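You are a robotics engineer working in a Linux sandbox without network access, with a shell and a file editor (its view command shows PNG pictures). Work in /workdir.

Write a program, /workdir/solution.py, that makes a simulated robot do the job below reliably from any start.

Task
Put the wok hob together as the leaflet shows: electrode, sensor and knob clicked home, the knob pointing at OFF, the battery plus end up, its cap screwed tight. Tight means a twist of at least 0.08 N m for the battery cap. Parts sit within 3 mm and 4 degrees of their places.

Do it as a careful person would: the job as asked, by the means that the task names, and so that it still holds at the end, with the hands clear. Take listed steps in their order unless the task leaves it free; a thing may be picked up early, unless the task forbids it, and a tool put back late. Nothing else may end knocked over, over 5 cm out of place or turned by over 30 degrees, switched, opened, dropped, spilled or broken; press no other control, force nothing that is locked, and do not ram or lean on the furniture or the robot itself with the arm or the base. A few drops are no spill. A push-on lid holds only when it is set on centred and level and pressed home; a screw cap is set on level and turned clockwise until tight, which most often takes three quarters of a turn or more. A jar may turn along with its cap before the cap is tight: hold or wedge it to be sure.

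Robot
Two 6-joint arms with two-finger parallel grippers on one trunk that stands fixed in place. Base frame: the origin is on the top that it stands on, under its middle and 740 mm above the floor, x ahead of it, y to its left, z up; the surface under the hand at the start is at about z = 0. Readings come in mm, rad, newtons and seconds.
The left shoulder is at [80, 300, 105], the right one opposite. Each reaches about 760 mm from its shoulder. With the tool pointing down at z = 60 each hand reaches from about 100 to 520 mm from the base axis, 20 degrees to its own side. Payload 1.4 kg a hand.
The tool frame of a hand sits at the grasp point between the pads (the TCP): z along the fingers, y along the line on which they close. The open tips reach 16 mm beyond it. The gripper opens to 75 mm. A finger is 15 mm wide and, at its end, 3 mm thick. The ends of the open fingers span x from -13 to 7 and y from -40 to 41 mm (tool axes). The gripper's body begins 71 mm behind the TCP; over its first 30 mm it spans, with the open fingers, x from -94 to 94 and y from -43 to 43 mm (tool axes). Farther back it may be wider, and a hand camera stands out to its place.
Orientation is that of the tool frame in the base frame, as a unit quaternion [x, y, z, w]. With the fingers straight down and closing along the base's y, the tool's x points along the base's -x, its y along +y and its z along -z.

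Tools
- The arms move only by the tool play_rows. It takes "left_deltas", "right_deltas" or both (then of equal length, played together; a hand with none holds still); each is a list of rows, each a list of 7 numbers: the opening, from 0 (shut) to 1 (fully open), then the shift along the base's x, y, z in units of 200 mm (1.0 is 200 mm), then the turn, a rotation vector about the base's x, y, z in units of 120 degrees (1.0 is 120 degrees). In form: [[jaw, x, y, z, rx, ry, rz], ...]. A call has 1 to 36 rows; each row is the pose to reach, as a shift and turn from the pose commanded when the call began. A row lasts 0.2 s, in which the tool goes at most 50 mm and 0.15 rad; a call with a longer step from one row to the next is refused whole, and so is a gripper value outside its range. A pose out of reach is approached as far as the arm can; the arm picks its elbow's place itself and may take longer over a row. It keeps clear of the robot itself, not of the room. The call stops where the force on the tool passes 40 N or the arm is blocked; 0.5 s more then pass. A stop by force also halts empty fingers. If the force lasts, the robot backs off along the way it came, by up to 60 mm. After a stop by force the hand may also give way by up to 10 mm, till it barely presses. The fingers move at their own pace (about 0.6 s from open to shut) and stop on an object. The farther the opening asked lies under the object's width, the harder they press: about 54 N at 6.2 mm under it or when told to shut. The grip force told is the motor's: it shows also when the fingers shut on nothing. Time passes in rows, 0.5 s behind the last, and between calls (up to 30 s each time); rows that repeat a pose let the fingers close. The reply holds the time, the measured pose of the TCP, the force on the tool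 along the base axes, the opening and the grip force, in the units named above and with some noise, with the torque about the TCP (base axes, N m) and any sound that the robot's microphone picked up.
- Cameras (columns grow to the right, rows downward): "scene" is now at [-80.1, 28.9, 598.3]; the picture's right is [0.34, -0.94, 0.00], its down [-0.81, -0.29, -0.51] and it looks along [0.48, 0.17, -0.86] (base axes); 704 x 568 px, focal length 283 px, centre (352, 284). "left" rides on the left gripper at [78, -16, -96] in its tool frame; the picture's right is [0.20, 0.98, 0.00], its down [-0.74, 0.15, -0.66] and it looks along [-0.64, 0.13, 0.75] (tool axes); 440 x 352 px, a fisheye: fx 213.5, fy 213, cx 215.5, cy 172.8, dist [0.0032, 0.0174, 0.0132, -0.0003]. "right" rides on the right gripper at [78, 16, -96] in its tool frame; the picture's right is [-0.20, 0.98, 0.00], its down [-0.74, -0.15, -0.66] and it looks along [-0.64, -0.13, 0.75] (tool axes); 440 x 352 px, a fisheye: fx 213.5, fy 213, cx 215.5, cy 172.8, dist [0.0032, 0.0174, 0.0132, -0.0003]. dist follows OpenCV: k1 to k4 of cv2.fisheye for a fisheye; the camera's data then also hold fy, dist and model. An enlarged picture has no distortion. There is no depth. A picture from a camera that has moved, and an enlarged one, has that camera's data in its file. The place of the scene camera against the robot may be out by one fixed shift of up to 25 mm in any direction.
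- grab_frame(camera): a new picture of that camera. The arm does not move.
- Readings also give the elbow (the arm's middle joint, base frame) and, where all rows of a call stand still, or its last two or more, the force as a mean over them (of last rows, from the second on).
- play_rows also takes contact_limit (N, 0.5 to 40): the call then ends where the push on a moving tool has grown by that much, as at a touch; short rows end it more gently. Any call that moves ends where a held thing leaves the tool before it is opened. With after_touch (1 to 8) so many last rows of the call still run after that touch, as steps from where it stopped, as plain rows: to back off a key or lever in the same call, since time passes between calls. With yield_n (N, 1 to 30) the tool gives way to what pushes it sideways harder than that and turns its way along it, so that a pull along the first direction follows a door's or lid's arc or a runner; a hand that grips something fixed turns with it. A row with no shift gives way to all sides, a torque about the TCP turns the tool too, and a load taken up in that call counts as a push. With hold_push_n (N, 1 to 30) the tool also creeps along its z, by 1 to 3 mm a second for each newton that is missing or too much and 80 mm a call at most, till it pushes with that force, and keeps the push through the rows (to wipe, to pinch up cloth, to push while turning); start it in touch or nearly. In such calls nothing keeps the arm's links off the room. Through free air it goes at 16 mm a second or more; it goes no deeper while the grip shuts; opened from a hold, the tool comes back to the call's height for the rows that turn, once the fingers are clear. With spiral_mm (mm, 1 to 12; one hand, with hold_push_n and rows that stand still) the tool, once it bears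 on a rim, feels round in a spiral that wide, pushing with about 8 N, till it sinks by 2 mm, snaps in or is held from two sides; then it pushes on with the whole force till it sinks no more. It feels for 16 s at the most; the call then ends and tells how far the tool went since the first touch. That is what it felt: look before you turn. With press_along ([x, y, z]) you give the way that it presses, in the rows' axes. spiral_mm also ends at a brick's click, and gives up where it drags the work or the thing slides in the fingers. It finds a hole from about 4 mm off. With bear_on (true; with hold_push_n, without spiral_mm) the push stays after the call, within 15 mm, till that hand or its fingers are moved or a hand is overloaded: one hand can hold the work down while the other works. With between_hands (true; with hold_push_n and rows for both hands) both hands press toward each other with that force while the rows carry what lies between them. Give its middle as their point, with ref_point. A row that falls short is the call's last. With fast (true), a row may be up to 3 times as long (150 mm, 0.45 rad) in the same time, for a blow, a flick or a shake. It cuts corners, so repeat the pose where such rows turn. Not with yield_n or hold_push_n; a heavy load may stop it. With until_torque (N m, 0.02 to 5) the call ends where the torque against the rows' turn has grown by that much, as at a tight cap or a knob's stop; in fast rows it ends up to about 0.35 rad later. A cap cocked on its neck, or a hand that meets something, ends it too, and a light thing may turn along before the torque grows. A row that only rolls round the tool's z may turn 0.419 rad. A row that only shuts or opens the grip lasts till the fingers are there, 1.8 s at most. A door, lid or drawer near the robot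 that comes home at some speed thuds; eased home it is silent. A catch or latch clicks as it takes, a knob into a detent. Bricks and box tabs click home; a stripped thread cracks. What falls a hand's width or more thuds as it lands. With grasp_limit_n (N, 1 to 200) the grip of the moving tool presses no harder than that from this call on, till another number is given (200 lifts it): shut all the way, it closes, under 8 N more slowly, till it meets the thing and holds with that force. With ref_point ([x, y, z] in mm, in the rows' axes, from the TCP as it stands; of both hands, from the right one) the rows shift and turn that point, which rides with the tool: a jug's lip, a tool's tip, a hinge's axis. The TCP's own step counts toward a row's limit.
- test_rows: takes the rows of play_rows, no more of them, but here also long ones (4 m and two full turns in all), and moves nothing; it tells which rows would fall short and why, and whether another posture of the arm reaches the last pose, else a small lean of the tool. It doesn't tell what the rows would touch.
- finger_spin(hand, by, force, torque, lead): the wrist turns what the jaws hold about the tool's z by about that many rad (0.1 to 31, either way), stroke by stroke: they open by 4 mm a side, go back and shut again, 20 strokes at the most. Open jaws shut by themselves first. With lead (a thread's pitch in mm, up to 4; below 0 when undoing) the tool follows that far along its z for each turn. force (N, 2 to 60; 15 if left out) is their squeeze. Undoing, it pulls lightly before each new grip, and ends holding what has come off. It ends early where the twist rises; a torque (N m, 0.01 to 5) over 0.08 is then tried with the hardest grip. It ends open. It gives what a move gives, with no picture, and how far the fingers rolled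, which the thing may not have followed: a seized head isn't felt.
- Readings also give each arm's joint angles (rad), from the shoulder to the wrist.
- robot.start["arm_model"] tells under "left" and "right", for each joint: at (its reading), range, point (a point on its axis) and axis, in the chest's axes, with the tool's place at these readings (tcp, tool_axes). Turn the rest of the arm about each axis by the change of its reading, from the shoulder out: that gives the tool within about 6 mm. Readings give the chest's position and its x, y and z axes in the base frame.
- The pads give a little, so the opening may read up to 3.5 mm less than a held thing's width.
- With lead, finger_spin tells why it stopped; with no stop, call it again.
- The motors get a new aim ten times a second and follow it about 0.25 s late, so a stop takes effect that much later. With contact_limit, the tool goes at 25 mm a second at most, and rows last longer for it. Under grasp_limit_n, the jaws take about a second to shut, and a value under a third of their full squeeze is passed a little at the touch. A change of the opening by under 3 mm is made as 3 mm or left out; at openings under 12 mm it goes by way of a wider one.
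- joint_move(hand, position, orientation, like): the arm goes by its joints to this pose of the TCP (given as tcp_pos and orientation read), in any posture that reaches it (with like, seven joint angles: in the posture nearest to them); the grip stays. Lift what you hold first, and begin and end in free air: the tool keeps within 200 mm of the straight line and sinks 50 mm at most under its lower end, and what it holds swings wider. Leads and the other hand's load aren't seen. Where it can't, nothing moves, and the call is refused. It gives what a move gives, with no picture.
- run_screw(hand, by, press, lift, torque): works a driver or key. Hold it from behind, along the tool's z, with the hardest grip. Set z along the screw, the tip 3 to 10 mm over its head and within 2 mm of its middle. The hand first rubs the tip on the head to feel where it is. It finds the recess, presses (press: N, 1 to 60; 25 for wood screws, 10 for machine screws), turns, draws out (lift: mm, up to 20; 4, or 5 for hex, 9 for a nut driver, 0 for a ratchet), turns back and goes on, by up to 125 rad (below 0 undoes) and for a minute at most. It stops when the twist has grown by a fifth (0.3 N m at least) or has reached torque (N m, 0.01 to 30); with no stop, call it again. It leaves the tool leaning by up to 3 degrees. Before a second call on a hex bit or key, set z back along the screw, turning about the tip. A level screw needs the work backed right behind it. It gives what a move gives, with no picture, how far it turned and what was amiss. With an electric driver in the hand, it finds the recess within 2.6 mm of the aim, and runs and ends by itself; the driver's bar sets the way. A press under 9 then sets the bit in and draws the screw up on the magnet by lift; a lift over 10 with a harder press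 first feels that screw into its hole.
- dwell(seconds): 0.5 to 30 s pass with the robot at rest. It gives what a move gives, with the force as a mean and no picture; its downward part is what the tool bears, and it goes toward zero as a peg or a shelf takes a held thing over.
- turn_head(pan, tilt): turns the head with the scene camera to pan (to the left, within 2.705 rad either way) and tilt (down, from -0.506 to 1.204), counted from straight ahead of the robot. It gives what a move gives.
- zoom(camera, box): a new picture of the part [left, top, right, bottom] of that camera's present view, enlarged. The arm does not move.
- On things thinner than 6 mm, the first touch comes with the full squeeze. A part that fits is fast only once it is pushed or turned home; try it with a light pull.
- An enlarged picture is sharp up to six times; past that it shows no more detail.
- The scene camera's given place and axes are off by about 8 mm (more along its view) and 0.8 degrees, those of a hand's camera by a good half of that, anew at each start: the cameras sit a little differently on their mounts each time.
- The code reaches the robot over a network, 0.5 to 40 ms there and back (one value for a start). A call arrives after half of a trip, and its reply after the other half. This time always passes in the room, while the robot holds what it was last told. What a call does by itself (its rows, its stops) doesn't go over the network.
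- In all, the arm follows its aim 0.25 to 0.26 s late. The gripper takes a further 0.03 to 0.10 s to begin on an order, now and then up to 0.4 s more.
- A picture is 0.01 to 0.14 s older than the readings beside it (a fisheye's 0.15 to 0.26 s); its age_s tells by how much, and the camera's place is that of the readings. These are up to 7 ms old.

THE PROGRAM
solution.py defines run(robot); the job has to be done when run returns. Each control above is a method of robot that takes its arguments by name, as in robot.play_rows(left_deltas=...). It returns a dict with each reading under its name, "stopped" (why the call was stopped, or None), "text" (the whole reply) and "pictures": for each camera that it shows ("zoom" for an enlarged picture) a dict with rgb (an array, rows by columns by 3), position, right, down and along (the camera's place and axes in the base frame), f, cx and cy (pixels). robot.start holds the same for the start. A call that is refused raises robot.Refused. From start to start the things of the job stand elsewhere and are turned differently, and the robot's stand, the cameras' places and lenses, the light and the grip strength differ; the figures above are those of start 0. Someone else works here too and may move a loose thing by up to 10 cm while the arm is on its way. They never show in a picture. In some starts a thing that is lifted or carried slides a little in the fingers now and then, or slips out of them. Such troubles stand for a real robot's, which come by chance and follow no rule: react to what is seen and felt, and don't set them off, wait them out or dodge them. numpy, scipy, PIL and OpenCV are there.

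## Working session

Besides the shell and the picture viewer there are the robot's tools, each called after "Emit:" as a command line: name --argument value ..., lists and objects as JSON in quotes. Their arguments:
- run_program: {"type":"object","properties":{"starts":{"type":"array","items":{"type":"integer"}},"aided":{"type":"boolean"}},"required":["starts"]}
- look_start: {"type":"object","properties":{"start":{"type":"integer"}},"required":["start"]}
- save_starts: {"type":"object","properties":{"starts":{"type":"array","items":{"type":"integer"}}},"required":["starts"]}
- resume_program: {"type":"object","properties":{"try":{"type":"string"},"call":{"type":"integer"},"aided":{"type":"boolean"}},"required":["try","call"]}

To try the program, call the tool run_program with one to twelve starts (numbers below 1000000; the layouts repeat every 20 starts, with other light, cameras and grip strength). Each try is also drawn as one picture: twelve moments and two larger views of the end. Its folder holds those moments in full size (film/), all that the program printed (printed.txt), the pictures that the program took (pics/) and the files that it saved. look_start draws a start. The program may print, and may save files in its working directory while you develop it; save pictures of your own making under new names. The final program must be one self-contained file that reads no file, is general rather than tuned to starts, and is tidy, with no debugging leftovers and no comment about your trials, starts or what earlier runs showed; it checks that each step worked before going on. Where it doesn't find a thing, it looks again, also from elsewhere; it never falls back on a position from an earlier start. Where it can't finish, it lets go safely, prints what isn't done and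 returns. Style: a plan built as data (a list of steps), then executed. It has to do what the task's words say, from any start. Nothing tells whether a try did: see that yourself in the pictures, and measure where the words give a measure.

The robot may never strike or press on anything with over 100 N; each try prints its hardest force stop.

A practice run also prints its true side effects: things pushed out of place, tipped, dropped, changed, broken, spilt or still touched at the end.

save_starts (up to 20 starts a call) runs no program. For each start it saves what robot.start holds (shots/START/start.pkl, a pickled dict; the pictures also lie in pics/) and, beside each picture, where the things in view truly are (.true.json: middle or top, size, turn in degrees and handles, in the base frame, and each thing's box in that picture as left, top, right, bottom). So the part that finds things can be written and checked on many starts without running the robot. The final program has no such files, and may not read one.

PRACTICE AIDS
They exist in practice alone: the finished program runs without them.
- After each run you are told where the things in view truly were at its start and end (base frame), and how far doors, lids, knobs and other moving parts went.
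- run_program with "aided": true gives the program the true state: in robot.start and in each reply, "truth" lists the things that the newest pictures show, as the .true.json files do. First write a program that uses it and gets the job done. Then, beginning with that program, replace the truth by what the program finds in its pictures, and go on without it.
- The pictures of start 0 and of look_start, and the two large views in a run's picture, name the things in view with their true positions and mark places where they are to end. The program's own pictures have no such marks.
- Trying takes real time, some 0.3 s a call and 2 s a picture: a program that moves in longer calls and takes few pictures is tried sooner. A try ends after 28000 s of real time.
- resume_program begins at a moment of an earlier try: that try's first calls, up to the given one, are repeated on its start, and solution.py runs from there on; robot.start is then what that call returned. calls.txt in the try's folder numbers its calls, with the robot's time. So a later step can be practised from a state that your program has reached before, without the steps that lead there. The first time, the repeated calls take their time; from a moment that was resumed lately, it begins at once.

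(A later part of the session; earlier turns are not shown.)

```bash
cd /workdir; ls; ls src; wc -l src/*.py; cat dev/mk.sh
```

```text
dev
lay.py
pics
runs
shots
solution.py
src
src_bak1
src_bak2
src_bak3
src_bak4
start0
a_geom.py
b_shapes.py
c_vision.py
d_arm.py
e_cell.py
f_parts.py
g_look.py
g_search.py
h_plan.py
i_work.py
j_main.py
y_dev.py
   247 src/a_geom.py
    70 src/b_shapes.py
   230 src/c_vision.py
   284 src/d_arm.py
   317 src/e_cell.py
   140 src/f_parts.py
    89 src/g_look.py
   257 src/g_search.py
   216 src/h_plan.py
   345 src/i_work.py
    68 src/j_main.py
    54 src/y_dev.py
  2317 total
#!/bin/bash
cat /workdir/src/[a-y]_*.py $1 > /workdir/solution.py
```

```bash
cd /workdir; cat src/i_work.py src/j_main.py src/y_dev.py
```

```text
# ---------------------------------------------------------------- taking a part and putting it in

TIGHT = 0.25    # N m: well over what the cap needs, so that the joints' friction can't pass for it


@dataclass
class Step:
    """One line of the leaflet: a part and its seat."""
    part: str
    place: tuple            # the seat's x and y on the hob
    height: float           # of the part's foot when it is home
    depth: float            # how far it slides from its first touch till it is home
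    rise: float             # how far over its seat it is brought in
    on: str = None          # the part that it sits on, if not on the hob itself
    fixing: str = None      # 'click' or 'screw', if it doesn't simply rest there
    drop: float = 0.0       # how much of its way it goes after the fingers have let go

    def seat(self, cell):
        T = cell.hob @ pose(p=(*self.place, self.height))
        if self.on and cell.parts[self.on].seated:
            T[:2, 3] += np.clip(cell.parts[self.on].centre[:2] - T[:2, 3], -1.2, 1.2)
        return T

    def stop(self, cell):
        """The seat as the arguments of a Stop."""
        return (moved(self.seat(cell), Z * self.drop), self.rise, 0.5 * (self.fixing == 'click'),
                10 if self.fixing == 'screw' else 95)

    def offset(self, cell, T):
        """How far the part at T is from its seat: sideways, upward, in tilt and in turn (mm and degrees)."""
        part, seat = cell.parts[self.part], self.seat(cell)
        shift = apply(T, part.middle) - apply(seat, part.middle)
        turn = 0 if part.round else wrap(heading(T[:3, 0]) - heading(seat[:3, 0]), 2 * np.pi / part.symmetry)
        return np.array([norm(shift[:2]), shift[2], norm(swing(T[:3, 2], seat[:3, 2])) / DEG, turn / DEG])

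    def is_in(self, cell):
        """Whether the part sticks in its seat, if not yet home."""
        return bool((np.abs(self.offset(cell, cell.parts[self.part].T)) < (2.5, 6, 6, 3)).all())

    def is_done(self, cell):
        part, limits = cell.parts[self.part], (2.4, 2.0 + self.drop / 4, 4.0 if self.fixing else 3.0, 3.0)
        return (part.T is not None and (part.fast or not self.fixing)
                and bool((np.abs(self.offset(cell, part.T)) < limits).all()))


class Handling:
    """One carry of a part, from taking hold of it to letting go."""

    def __init__(self, cell, step, carry):
        self.cell, self.step, self.part, self.carry, self.arm = cell, step, cell.parts[step.part], carry, carry.arm
        self.opening = carry.grip.width + carry.grip.spare
        self.origin = None      # the tool's pose where the part was taken, as long as the hand alone bears the part

    @property
    def felt(self):
        """The held part's pose by the arm's readings."""
        return self.arm.tool @ self.part.in_hand

    def run(self):
        """Does the carry. However it goes, the hand ends open, above the part."""
        self.approach()
        self.cell.link.heard.clear()
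        try:
            self.take()
            self.deliver()
        except Trouble:
            self.cell.setbacks.append(self.arm.tool)
            self.put_back()
            raise
        finally:
            self.release()

    def deliver(self):
        step, target = self.step, self.carry.target
        if not (step.fixing and step.is_in(self.cell)):
            self.lift()
            target = self.bring()
            if not self.carry.final:
                return self.lower(target)
            self.insert(target)
        if step.fixing:
            getattr(self, step.fixing)(target)

    # ------------------------------------------------------------ taking hold

    def approach(self):
        """Comes down over the part and measures where it is."""
        cell, arm, part, hold = self.cell, self.arm, self.part, self.carry.hold
        part.T = self.carry.source
        cell.park(cell.other(arm))
        cell.setbacks.append(part.T @ hold)
        cell.travel(arm, arm.joints(raised(part.T @ hold, LIFT)), self.opening)
        lean = 1 if abs(part.T[2, 2]) > 0.999 else 4
        for _ in range(2 if self.carry.grip.spare < 8 else 1):
            cell.tag = 'pre'  # dev
            T = observe(cell, arm, part, [part.T], (1.5, 1.5, 0.2 + 0.3 * lean, lean, lean, 3))
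            if T is None or norm(apply(T, part.middle) - part.centre) > 6:
                note('true', _true(part.name), part.centre)  # dev
                part.lose()
                raise Trouble(f'the {part.name} is not where it was')
            part.T = T
            note('true', _true(part.name), part.centre)  # dev
            arm.settle(raised(T @ hold, 14), within=(0.7, 2))
        cell.setbacks.pop()

    def take(self):
        arm, part = self.arm, self.part
        if norm(arm.settle(part.T @ self.carry.hold, within=(0.6, 0.8))) > 2.5:
            raise Trouble(f'the fingers do not get down around the {part.name}')
        arm.grip(0)
        part.in_hand, arm.load = squared(part, inv(arm.tool) @ part.T), part
        note('grip', arm.opening, arm.read('grasp_force'), arm.read('force'))  # dev
        self.check_grip()

    def check_grip(self):
        grip = self.carry.grip
        if grip is not self.part.shoulder and not -min(4.5, grip.width / 2) < self.arm.opening - grip.width < 2.5:
            raise Trouble(f'the {self.part.name} is not between the pads')

    def lift(self):
        self.origin, self.part.fast = self.arm.tool, False
        self.arm.steer(raised(self.origin, LIFT + 4), rest=2)
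        self.watch()

    def watch(self, *also):
        """Measures how the part lies in the hand."""
        self.check_grip()
        self.cell.tag = 'held'  # dev
        tool = self.arm.tool @ pose(p=PAD)
        guesses = [tool @ pose(rot(Y * swivel * DEG)) @ inv(tool) @ self.felt for swivel in (0, -10, 10, -22, 22)]
        T = observe(self.cell, self.arm, self.part, guesses, (2, 2, 2, 4, 4, 4), also)
        if T is None:
            raise Trouble(f'the {self.part.name} is not seen in the hand')
        self.part.T, self.part.in_hand = T, inv(self.arm.tool) @ T
        note('true', _true(self.part.name), self.part.centre, np.arccos(T[2, 2]) / DEG)  # dev

    # ------------------------------------------------------------ carrying

    def facing(self, target):
        """The target, for a round part turned as the part is now."""
        if not self.part.round:
            return target
        return pose(rot(swing(self.felt[:3, 2], target[:3, 2])) @ self.felt[:3, :3], target[:3, 3])

    def adapt(self):
        """Plans the carry anew if the part has slid in the fingers; tells whether it did."""
        hold, hand = inv(self.part.in_hand), list(self.cell.arms).index(self.arm.hand)
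        slide = gap(self.carry.hold @ pose(p=PAD), hold @ pose(p=PAD))
        amount = max(norm(slide[:3]), norm(slide[3:]) / DEG / 2)
        if amount < 3.5:
            return False
        note('SLID', slide[:3], slide[3:] / DEG)  # dev
        carry = carry_with(self.cell, self.part, [(hand, (hold, self.carry.grip, 0))], self.step.stop(self.cell), True)
        if carry is None and amount > 7:
            raise Trouble(f'the {self.part.name} has slid too far in the fingers')
        self.carry = carry or self.carry
        return carry is not None

    def bring(self):
        """Carries the part over its target and lines it up there by eye; returns the target as it is lined up."""
        arm, part, looks = self.arm, self.part, 0
        for _ in range(8):
            looks = 0 if self.adapt() else looks
            final, target = self.carry.final, self.carry.target
            rise, hover = (self.step.rise, self.step.depth - self.step.drop + 3) if final else (LIFT, 5)
            if looks == 0:
                self.cell.travel(arm, arm.joints(moved(target, Z * rise) @ self.carry.hold))
                self.check_grip()
                arm.settle(moved(target, Z * max(hover + 6, rise - 14)) @ self.carry.hold, within=(2, 3))
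            else:
                target = self.facing(target)
                if looks > 1 and norm(gap(self.felt, target)[:2]) < 0.55:
                    return target
                arm.settle(moved(target, Z * hover), part.in_hand, (0.3, 1.5) if final else (2, 2))
                if looks > 3 or not final:
                    return target
            self.watch(apply(target, part.hull))
            looks += 1
        raise Trouble(f'the {part.name} keeps sliding in the fingers')

    def lower(self, target, mouth=np.inf):
        """Lets the part sink toward the target till something bears it; tells how far over the target that is."""
        goal = moved(target, Z * gap(target, self.felt)[2])
        while True:
            height = gap(target, self.felt)[2]
            goal = moved(goal, -Z * (1.5 if height > mouth - 3 else 3))
            self.arm.steer(goal @ inv(self.part.in_hand))
            miss = gap(self.felt, goal)
            note('  h', gap(target, goal)[2], gap(target, self.felt)[2], miss[:2], miss[3:] / DEG, self.arm.read('force'))  # dev
            if miss[2] < -5 or height < -6:
                return gap(target, self.felt)[2]
            self.arm.correct(np.clip(miss, -1.5, 1.5) * [0.5, 0.5, 0, 0.25, 0.25, 0.25], goal[:3, 3])

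    # ------------------------------------------------------------ seating

    def push(self, target, force):
        """Bears down on the part where it is; tells how far over the target it then is."""
        self.check_grip()
        here = moved(target, Z * (gap(target, self.felt)[2] - 1.5))
        self.arm.steer(here @ inv(self.part.in_hand), -force * Z, rest=2)
        note('  F', force, gap(target, self.felt) * [1, 1, 1, 57, 57, 57], self.arm.read('force'), self.arm.read('ft_torque'))  # dev
        return gap(target, self.felt)[2]

    def feel_around(self, target, mouth):
        """Bears lightly on the part and moves it in small circles till it sinks; tells how far over the target it is."""
        for shift in [0 * X] + [radius * spin[:3, 0] for radius in (1.5, 3) for spin in turns(5, radius)]:
            if self.push(moved(target, shift), 4) < mouth - 3:
                break
        return self.push(target, 3)

    def insert(self, target):
        """Slides the part into its seat, lining it up anew whenever it stays on the rim."""
        mouth = self.step.depth - self.step.drop
        for _ in range(4):
            height = self.lower(target, mouth)
            if height > mouth - 3:
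                height = self.feel_around(target, mouth)
            if height < mouth - 3:
                break
            self.watch(apply(target, self.part.hull))
            height = gap(target, self.felt)[2]
            note('STALL', gap(target, self.felt)[:3])  # dev
            if height < mouth - 3:
                break
            self.arm.settle(moved(target, Z * (mouth + 3)), self.part.in_hand, (0.3, 1.5))
        else:
            raise Trouble(f'the {self.part.name} does not go into its seat')
        self.origin = None
        for force in (2, 4, 6, 8):
            if height > 1.0:
                height = self.push(target, force)

    def listen(self):
        """Whether the part is fast, going by the last sound: it snaps as it goes home and pops as it comes loose."""
        heard = self.cell.link.heard
        if heard and self.step.fixing == 'click':
            self.part.fast = heard[-1] != 'pop'
        heard.clear()
        return self.part.fast

    def click(self, target):
        """Presses harder and harder till the part snaps in or the pads slide. If it stays silent, a light pull decides."""
        part, firm = self.part, self.carry.grip is self.part.shoulder
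        part.fast, part.presses = False, part.presses + 1
        for force in range(9, 37 if firm else 28, 3):
            if self.listen() or self.push(target, force) < (-6 if firm else -3):
                break
        if not self.listen() and part.presses > 1:
            home = self.push(target, 2)
            part.fast = self.push(target, -4) < home + 2 < 5

    def free_turns(self, tool, target, stride):
        """The poses through which the tool can go on turning about the target's axis, a stride at a time."""
        tools = np.array([target @ pose(rot(Z * stride * i)) @ inv(target) @ tool for i in range(1, 17)])
        q = self.arm.joints(tools)
        free = self.arm.slack(q) > 0.05
        rooms = self.cell.room(self.arm, np.nan_to_num(q), self.arm.hand_points(60, False), opening=60)
        return list(tools[np.cumprod(free & (np.minimum(*rooms) > 3)) > 0])

    def turn(self, target, angle):
        """Turns the cap by up to an angle, stroke by stroke. Tells how far it went if it came tight, else None."""
        arm, part, stride, turned = self.arm, self.part, np.copysign(20 * DEG, angle), 0.0
        level = moved(target, 2 * Z)
        for _ in range(12):
            for tool in self.free_turns(self.facing(level) @ inv(part.in_hand), target, stride):
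                twists, turned = [], turned + stride
                while len(twists) < 2 and all(twist > TIGHT for twist in twists):
                    tool[2, 3] = arm.tool[2, 3]
                    arm.steer(moved(tool, turn=Z * stride / 8 * len(twists)), -2.5 * Z, rest=1, stride=25)
                    twists.append(arm.read('ft_torque')[2])
                note('  turn', turned / DEG, twists, gap(target, self.felt)[:3], arm.read('force'))  # dev
                if min(twists) > TIGHT:
                    return turned
                if abs(turned) >= abs(angle):
                    return None
            arm.steer(arm.tool)
            arm.grip(60)
            upright = pose(rot(swing(arm.tool[:3, 2], -Z)) @ arm.tool[:3, :3], apply(level, 14 * Z)) @ pose(p=-PAD)
            back = [upright] + self.free_turns(upright, target, -stride)
            for tool in back:
                arm.steer(tool, stride=25)
            arm.settle(back[-1], within=(0.8, 1.5))
            arm.grip(0)
            part.in_hand = inv(back[-1]) @ level
            self.check_grip()
        return None

    def screw(self, target):
        """Screws the cap tight; if it jams before it is down, backs it off and begins again."""
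        for _ in range(3):
            turned = self.turn(target, -4 * 2 * np.pi)
            if turned is None:
                break
            self.arm.steer(self.arm.tool, rest=1)
            self.part.in_hand = inv(self.arm.tool) @ self.facing(moved(target, Z))
            self.watch()
            note('SCREWED', turned / DEG, self.step.offset(self.cell, self.part.T))  # dev
            self.part.fast = abs(turned) > 3 * np.pi or self.step.offset(self.cell, self.part.T)[1] < 1.8
            if self.part.fast:
                return
            self.turn(target, 60 * DEG - turned)
        raise Trouble(f'the {self.part.name} does not come tight')

    # ------------------------------------------------------------ letting go

    def put_back(self):
        """Sets a part that the hand still bears down where it came from, or else right below the hand."""
        arm = self.arm
        if self.origin is None:
            return
        arm.grip(0)
        if arm.opening < 1.5:
            return
        with suppress(Trouble):
            arm.settle(raised(arm.tool, 20), within=(4, 4))
        with suppress(Trouble):
            self.cell.travel(arm, arm.joints(raised(self.origin, LIFT)))
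            arm.settle(raised(self.origin, 20), within=(2, 1.5))
        with suppress(Trouble):
            self.lower(moved(self.felt, -Z * apply(self.felt, self.part.hull)[:, 2].min()))

    def release(self):
        """Takes the push off the part, opens the fingers, leaves upward and looks where the part has come to rest."""
        cell, arm, part = self.cell, self.arm, self.part
        with suppress(Trouble):
            if arm.load is not None:
                part.T = self.felt
                arm.steer(arm.tool, -Z * (1 + part.weight))
        tool, arm.load = arm.tool, None
        for move in (lambda: arm.steer(tool), lambda: arm.grip(max(self.opening, arm.opening + 4)),
                     lambda: arm.steer(raised(tool, LIFT / 2)), lambda: arm.settle(raised(tool, LIFT + 4), within=(6, 6))):
            with suppress(Trouble):
                move()
        self.listen()
        cell.tag = 'put'  # dev
        near = norm(apply(self.carry.target, part.middle) - part.centre) < 30
        T = observe(cell, arm, part, [self.carry.target] * int(near) + [part.T], (1.5, 1.5, 1.5, 1.2, 1.2, 3),
                    least=0.4 if near and self.origin is None else LEAST_SHARE)
        if T is None:
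            part.lose()
        else:
            part.T = part.tidy(T)
        note('PUT', part.name, T is not None and self.step.offset(cell, T), _true(part.name))  # dev


# ---------------------------------------------------------------- the plan

PLAN = [Step('electrode', WHITE_SOCKET, height=79, depth=9, rise=29, fixing='click'),
        Step('sensor', BRASS_SOCKET, height=79, depth=9, rise=29, fixing='click'),
        Step('burner head', BURNER, height=79.7, depth=12.3, rise=34),
        Step('flame ring', BURNER, height=98, depth=5, rise=42, on='burner head'),
        Step('ring cover', BURNER, height=105.5, depth=7, rise=35, on='flame ring'),
        Step('crown', BURNER, height=110, depth=10, rise=30, on='burner head'),
        Step('crown cover', BURNER, height=125, depth=7, rise=27, on='crown'),
        Step('collar', SPINDLE, height=72, depth=22, rise=42),
        Step('battery', WELL, height=42, depth=41, rise=60, drop=2),
        Step('knob', SPINDLE, height=82, depth=12.5, rise=33, fixing='click'),
        Step('battery cap', WELL, height=73, depth=10.4, rise=42, fixing='screw'),
        Step('wok stand', BURNER, height=72, depth=6, rise=88)]
ATTEMPTS = 12


def attempt(cell, step):
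    """Brings a step's part to its seat, or to a place from which it can be taken there."""
    part = cell.parts[step.part]
    part.seat, part.attempts = step.seat(cell), part.attempts + 1
    if part.T is None:
        search(cell, [part])
    if part.T is None:
        part.attempts += ATTEMPTS // 3
        raise Trouble(f'the {part.name} is not to be found')
    if not step.is_done(cell):
        press = part.shoulder and step.is_in(cell) and plan_press(cell, part, step.stop(cell))
        Handling(cell, step, press or plan_carry(cell, part, step.stop(cell))).run()
    part.seated = step.is_done(cell)


def assemble(cell):
    cell.raise_arms()
    cell.find_hob()
    for arm in cell.arms.values():
        cell.calibrate(arm)
        cell.park(arm)
    search(cell, list(cell.parts.values()), 4)
    work(cell)  # dev
def work(cell):  # dev
    while True:
        _LOG.setdefault('states', {})[len(_LOG['calls'])] = _state(cell); note('STATE')  # dev
        with suppress(Trouble):
            review(cell)
        step = next((step for step in PLAN if not cell.parts[step.part].seated), None)
        if step is None or cell.parts[step.part].attempts >= ATTEMPTS:
            return
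        try:
            attempt(cell, step)
        except Trouble as trouble:
            note('TROUBLE', trouble)  # dev
            print(f'{step.part}: {trouble}')


def run(robot):
    cell = Cell(robot)
    try:
        assemble(cell)
    except Trouble as trouble:
        print(trouble)
    finally:  # dev
        _save()  # dev
    for arm in cell.arms.values():
        with suppress(Trouble):
            cell.park(arm)
    left = [step.part for step in PLAN if not cell.parts[step.part].seated]
    print('Not done: ' + ', '.join(left) if left else 'The hob is assembled.')
import time as _time, pickle as _pickle
_T0=_time.time(); _LOG=dict(calls=[],views=[],notes=[]); _CELL=[]
def note(*a):
    with np.printoptions(precision=2,suppress=True,linewidth=250):
        s=' '.join(f'{x:.2f}' if isinstance(x,(float,np.floating)) else str(x) for x in a)
    s=f"[{_time.time()-_T0:.0f}s c{len(_LOG['calls'])} v{len(_LOG['views'])}] "+s
    _LOG['notes'].append(s)
    if _CELL: open('notes.txt','a').write(s+'\n')
    else: print(s)
def _hook():
    call,look,init=Link.call,Cell.look,Cell.__init__
    def call2(self,name,**kw):
        t=_time.time(); r=call(self,name,**kw)
        _LOG['calls'].append(dict(name=name,kw=kw,wall=_time.time()-t,r={k:v for k,v in r.items() if k!='pictures'}))
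        if r.get('pictures'): self.lastpic=list(r['pictures'].values())[-1]
        if r.get('truth'): self.truth={**getattr(self,'truth',{}),**{t['name']:t for t in r['truth']}}
        extra=[l for l in r['text'].split('\n') if not l.startswith(('time','left_','right_','left joints','right joints','chest','head')) and 'times; it has' not in l and l!='taken' and 'stops so far' not in l and l.strip()]
        if extra or r.get('stopped'): note('   >',name,r.get('stopped'),extra)
        return r
    def look2(self,camera,*a,**kw):
        v=look(self,camera,*a,**kw)
        if v is not None:
            p=dict(self.link.lastpic); p['rgb']=cv2.imencode('.png',np.asarray(p['rgb']))[1]
            v.id=len(_LOG['views'])
            _LOG['views'].append(dict(pic=p,cam=camera,T=v.T.copy(),trim=v.trim.copy(),call=len(_LOG['calls']),tag=getattr(self,'tag',''),parts={k:None if x.T is None else x.T.copy() for k,x in self.parts.items()},
              arms={h:dict(q=x.q,tool=x.tool,opening=x.opening,errors=x.errors.copy(),stand=x.stand,mount=x.mount(),load=x.load and (x.load.name,x.load.in_hand.copy())) for h,x in self.arms.items()}))
        return v
    def init2(self,robot):
        init(self,robot)
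        if type(robot).__name__=='Robot': _CELL.append(self)
        _LOG['start']=robot.start; self.link.truth={t['name']:t for t in robot.start.get('truth') or []}
    Link.call,Cell.look,Cell.__init__=call2,look2,init2
_hook()
_NAMES={'spark electrode':'electrode','flame sensor':'sensor','burner head':'burner head','flame ring':'flame ring','ring cover':'ring cover','inner flame crown':'crown','inner flame cover':'crown cover','knob collar':'collar','hob battery':'battery','hob knob':'knob','battery cap':'battery cap','wok stand':'wok stand'}
def _true(name):
    tr=_CELL[0].link.truth if _CELL else {}
    k=[k for k,v in _NAMES.items() if v==name][0]
    if k not in tr: return None
    W=np.array([372,[t for t in _LOG['start']['truth'] if t['name']=='flame ring'][0]['centre'][1]+338,0.])
    return np.array(tr[k]['centre'])-W,tr[k]['yaw'],tr[k]['tilt'],tr[k]['foot_top_z']
def _save():
    if _CELL: _LOG['fixes']={h:a.fixes for h,a in _CELL[0].arms.items()}
    note('wall in calls',sum(c['wall'] for c in _LOG['calls']),'cpu',_time.process_time())
    _pickle.dump(_LOG,open('log.pkl','wb'))
def _state(c,**more):
    return dict(arms={n:{k:_pickle.loads(_pickle.dumps(v)) for k,v in vars(a).items() if k in('errors','spread','stand','trim','bias','aim','jaw','told_mount')} for n,a in c.arms.items()},hob=c.hob,parts={n:(p.T,p.last_seen,p.seated) for n,p in c.parts.items()},scene=c.lenses['scene'].T,wood=c.wood,**more)
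def _resume(robot,run,key='state',n=None):
    L=_pickle.load(open(f'/workdir/runs/{run}/log.pkl','rb')); S=L[key] if n is None else L[key][n]
    now=robot.start; robot.start=L['start']; c=Cell(robot)
    c.link.call('dwell',seconds=.5)
    for h,d in S['arms'].items(): vars(c.arms[h]).update(d)
    for k,(T,ih,se) in S['parts'].items(): p=c.parts[k]; p.T,p.last_seen,p.seated,p.fast=T,ih,se,se and k in('electrode','sensor','knob','battery cap')
    c.lenses['scene'].T=S['scene']; c.wood=S['wood']
    return c,S
```

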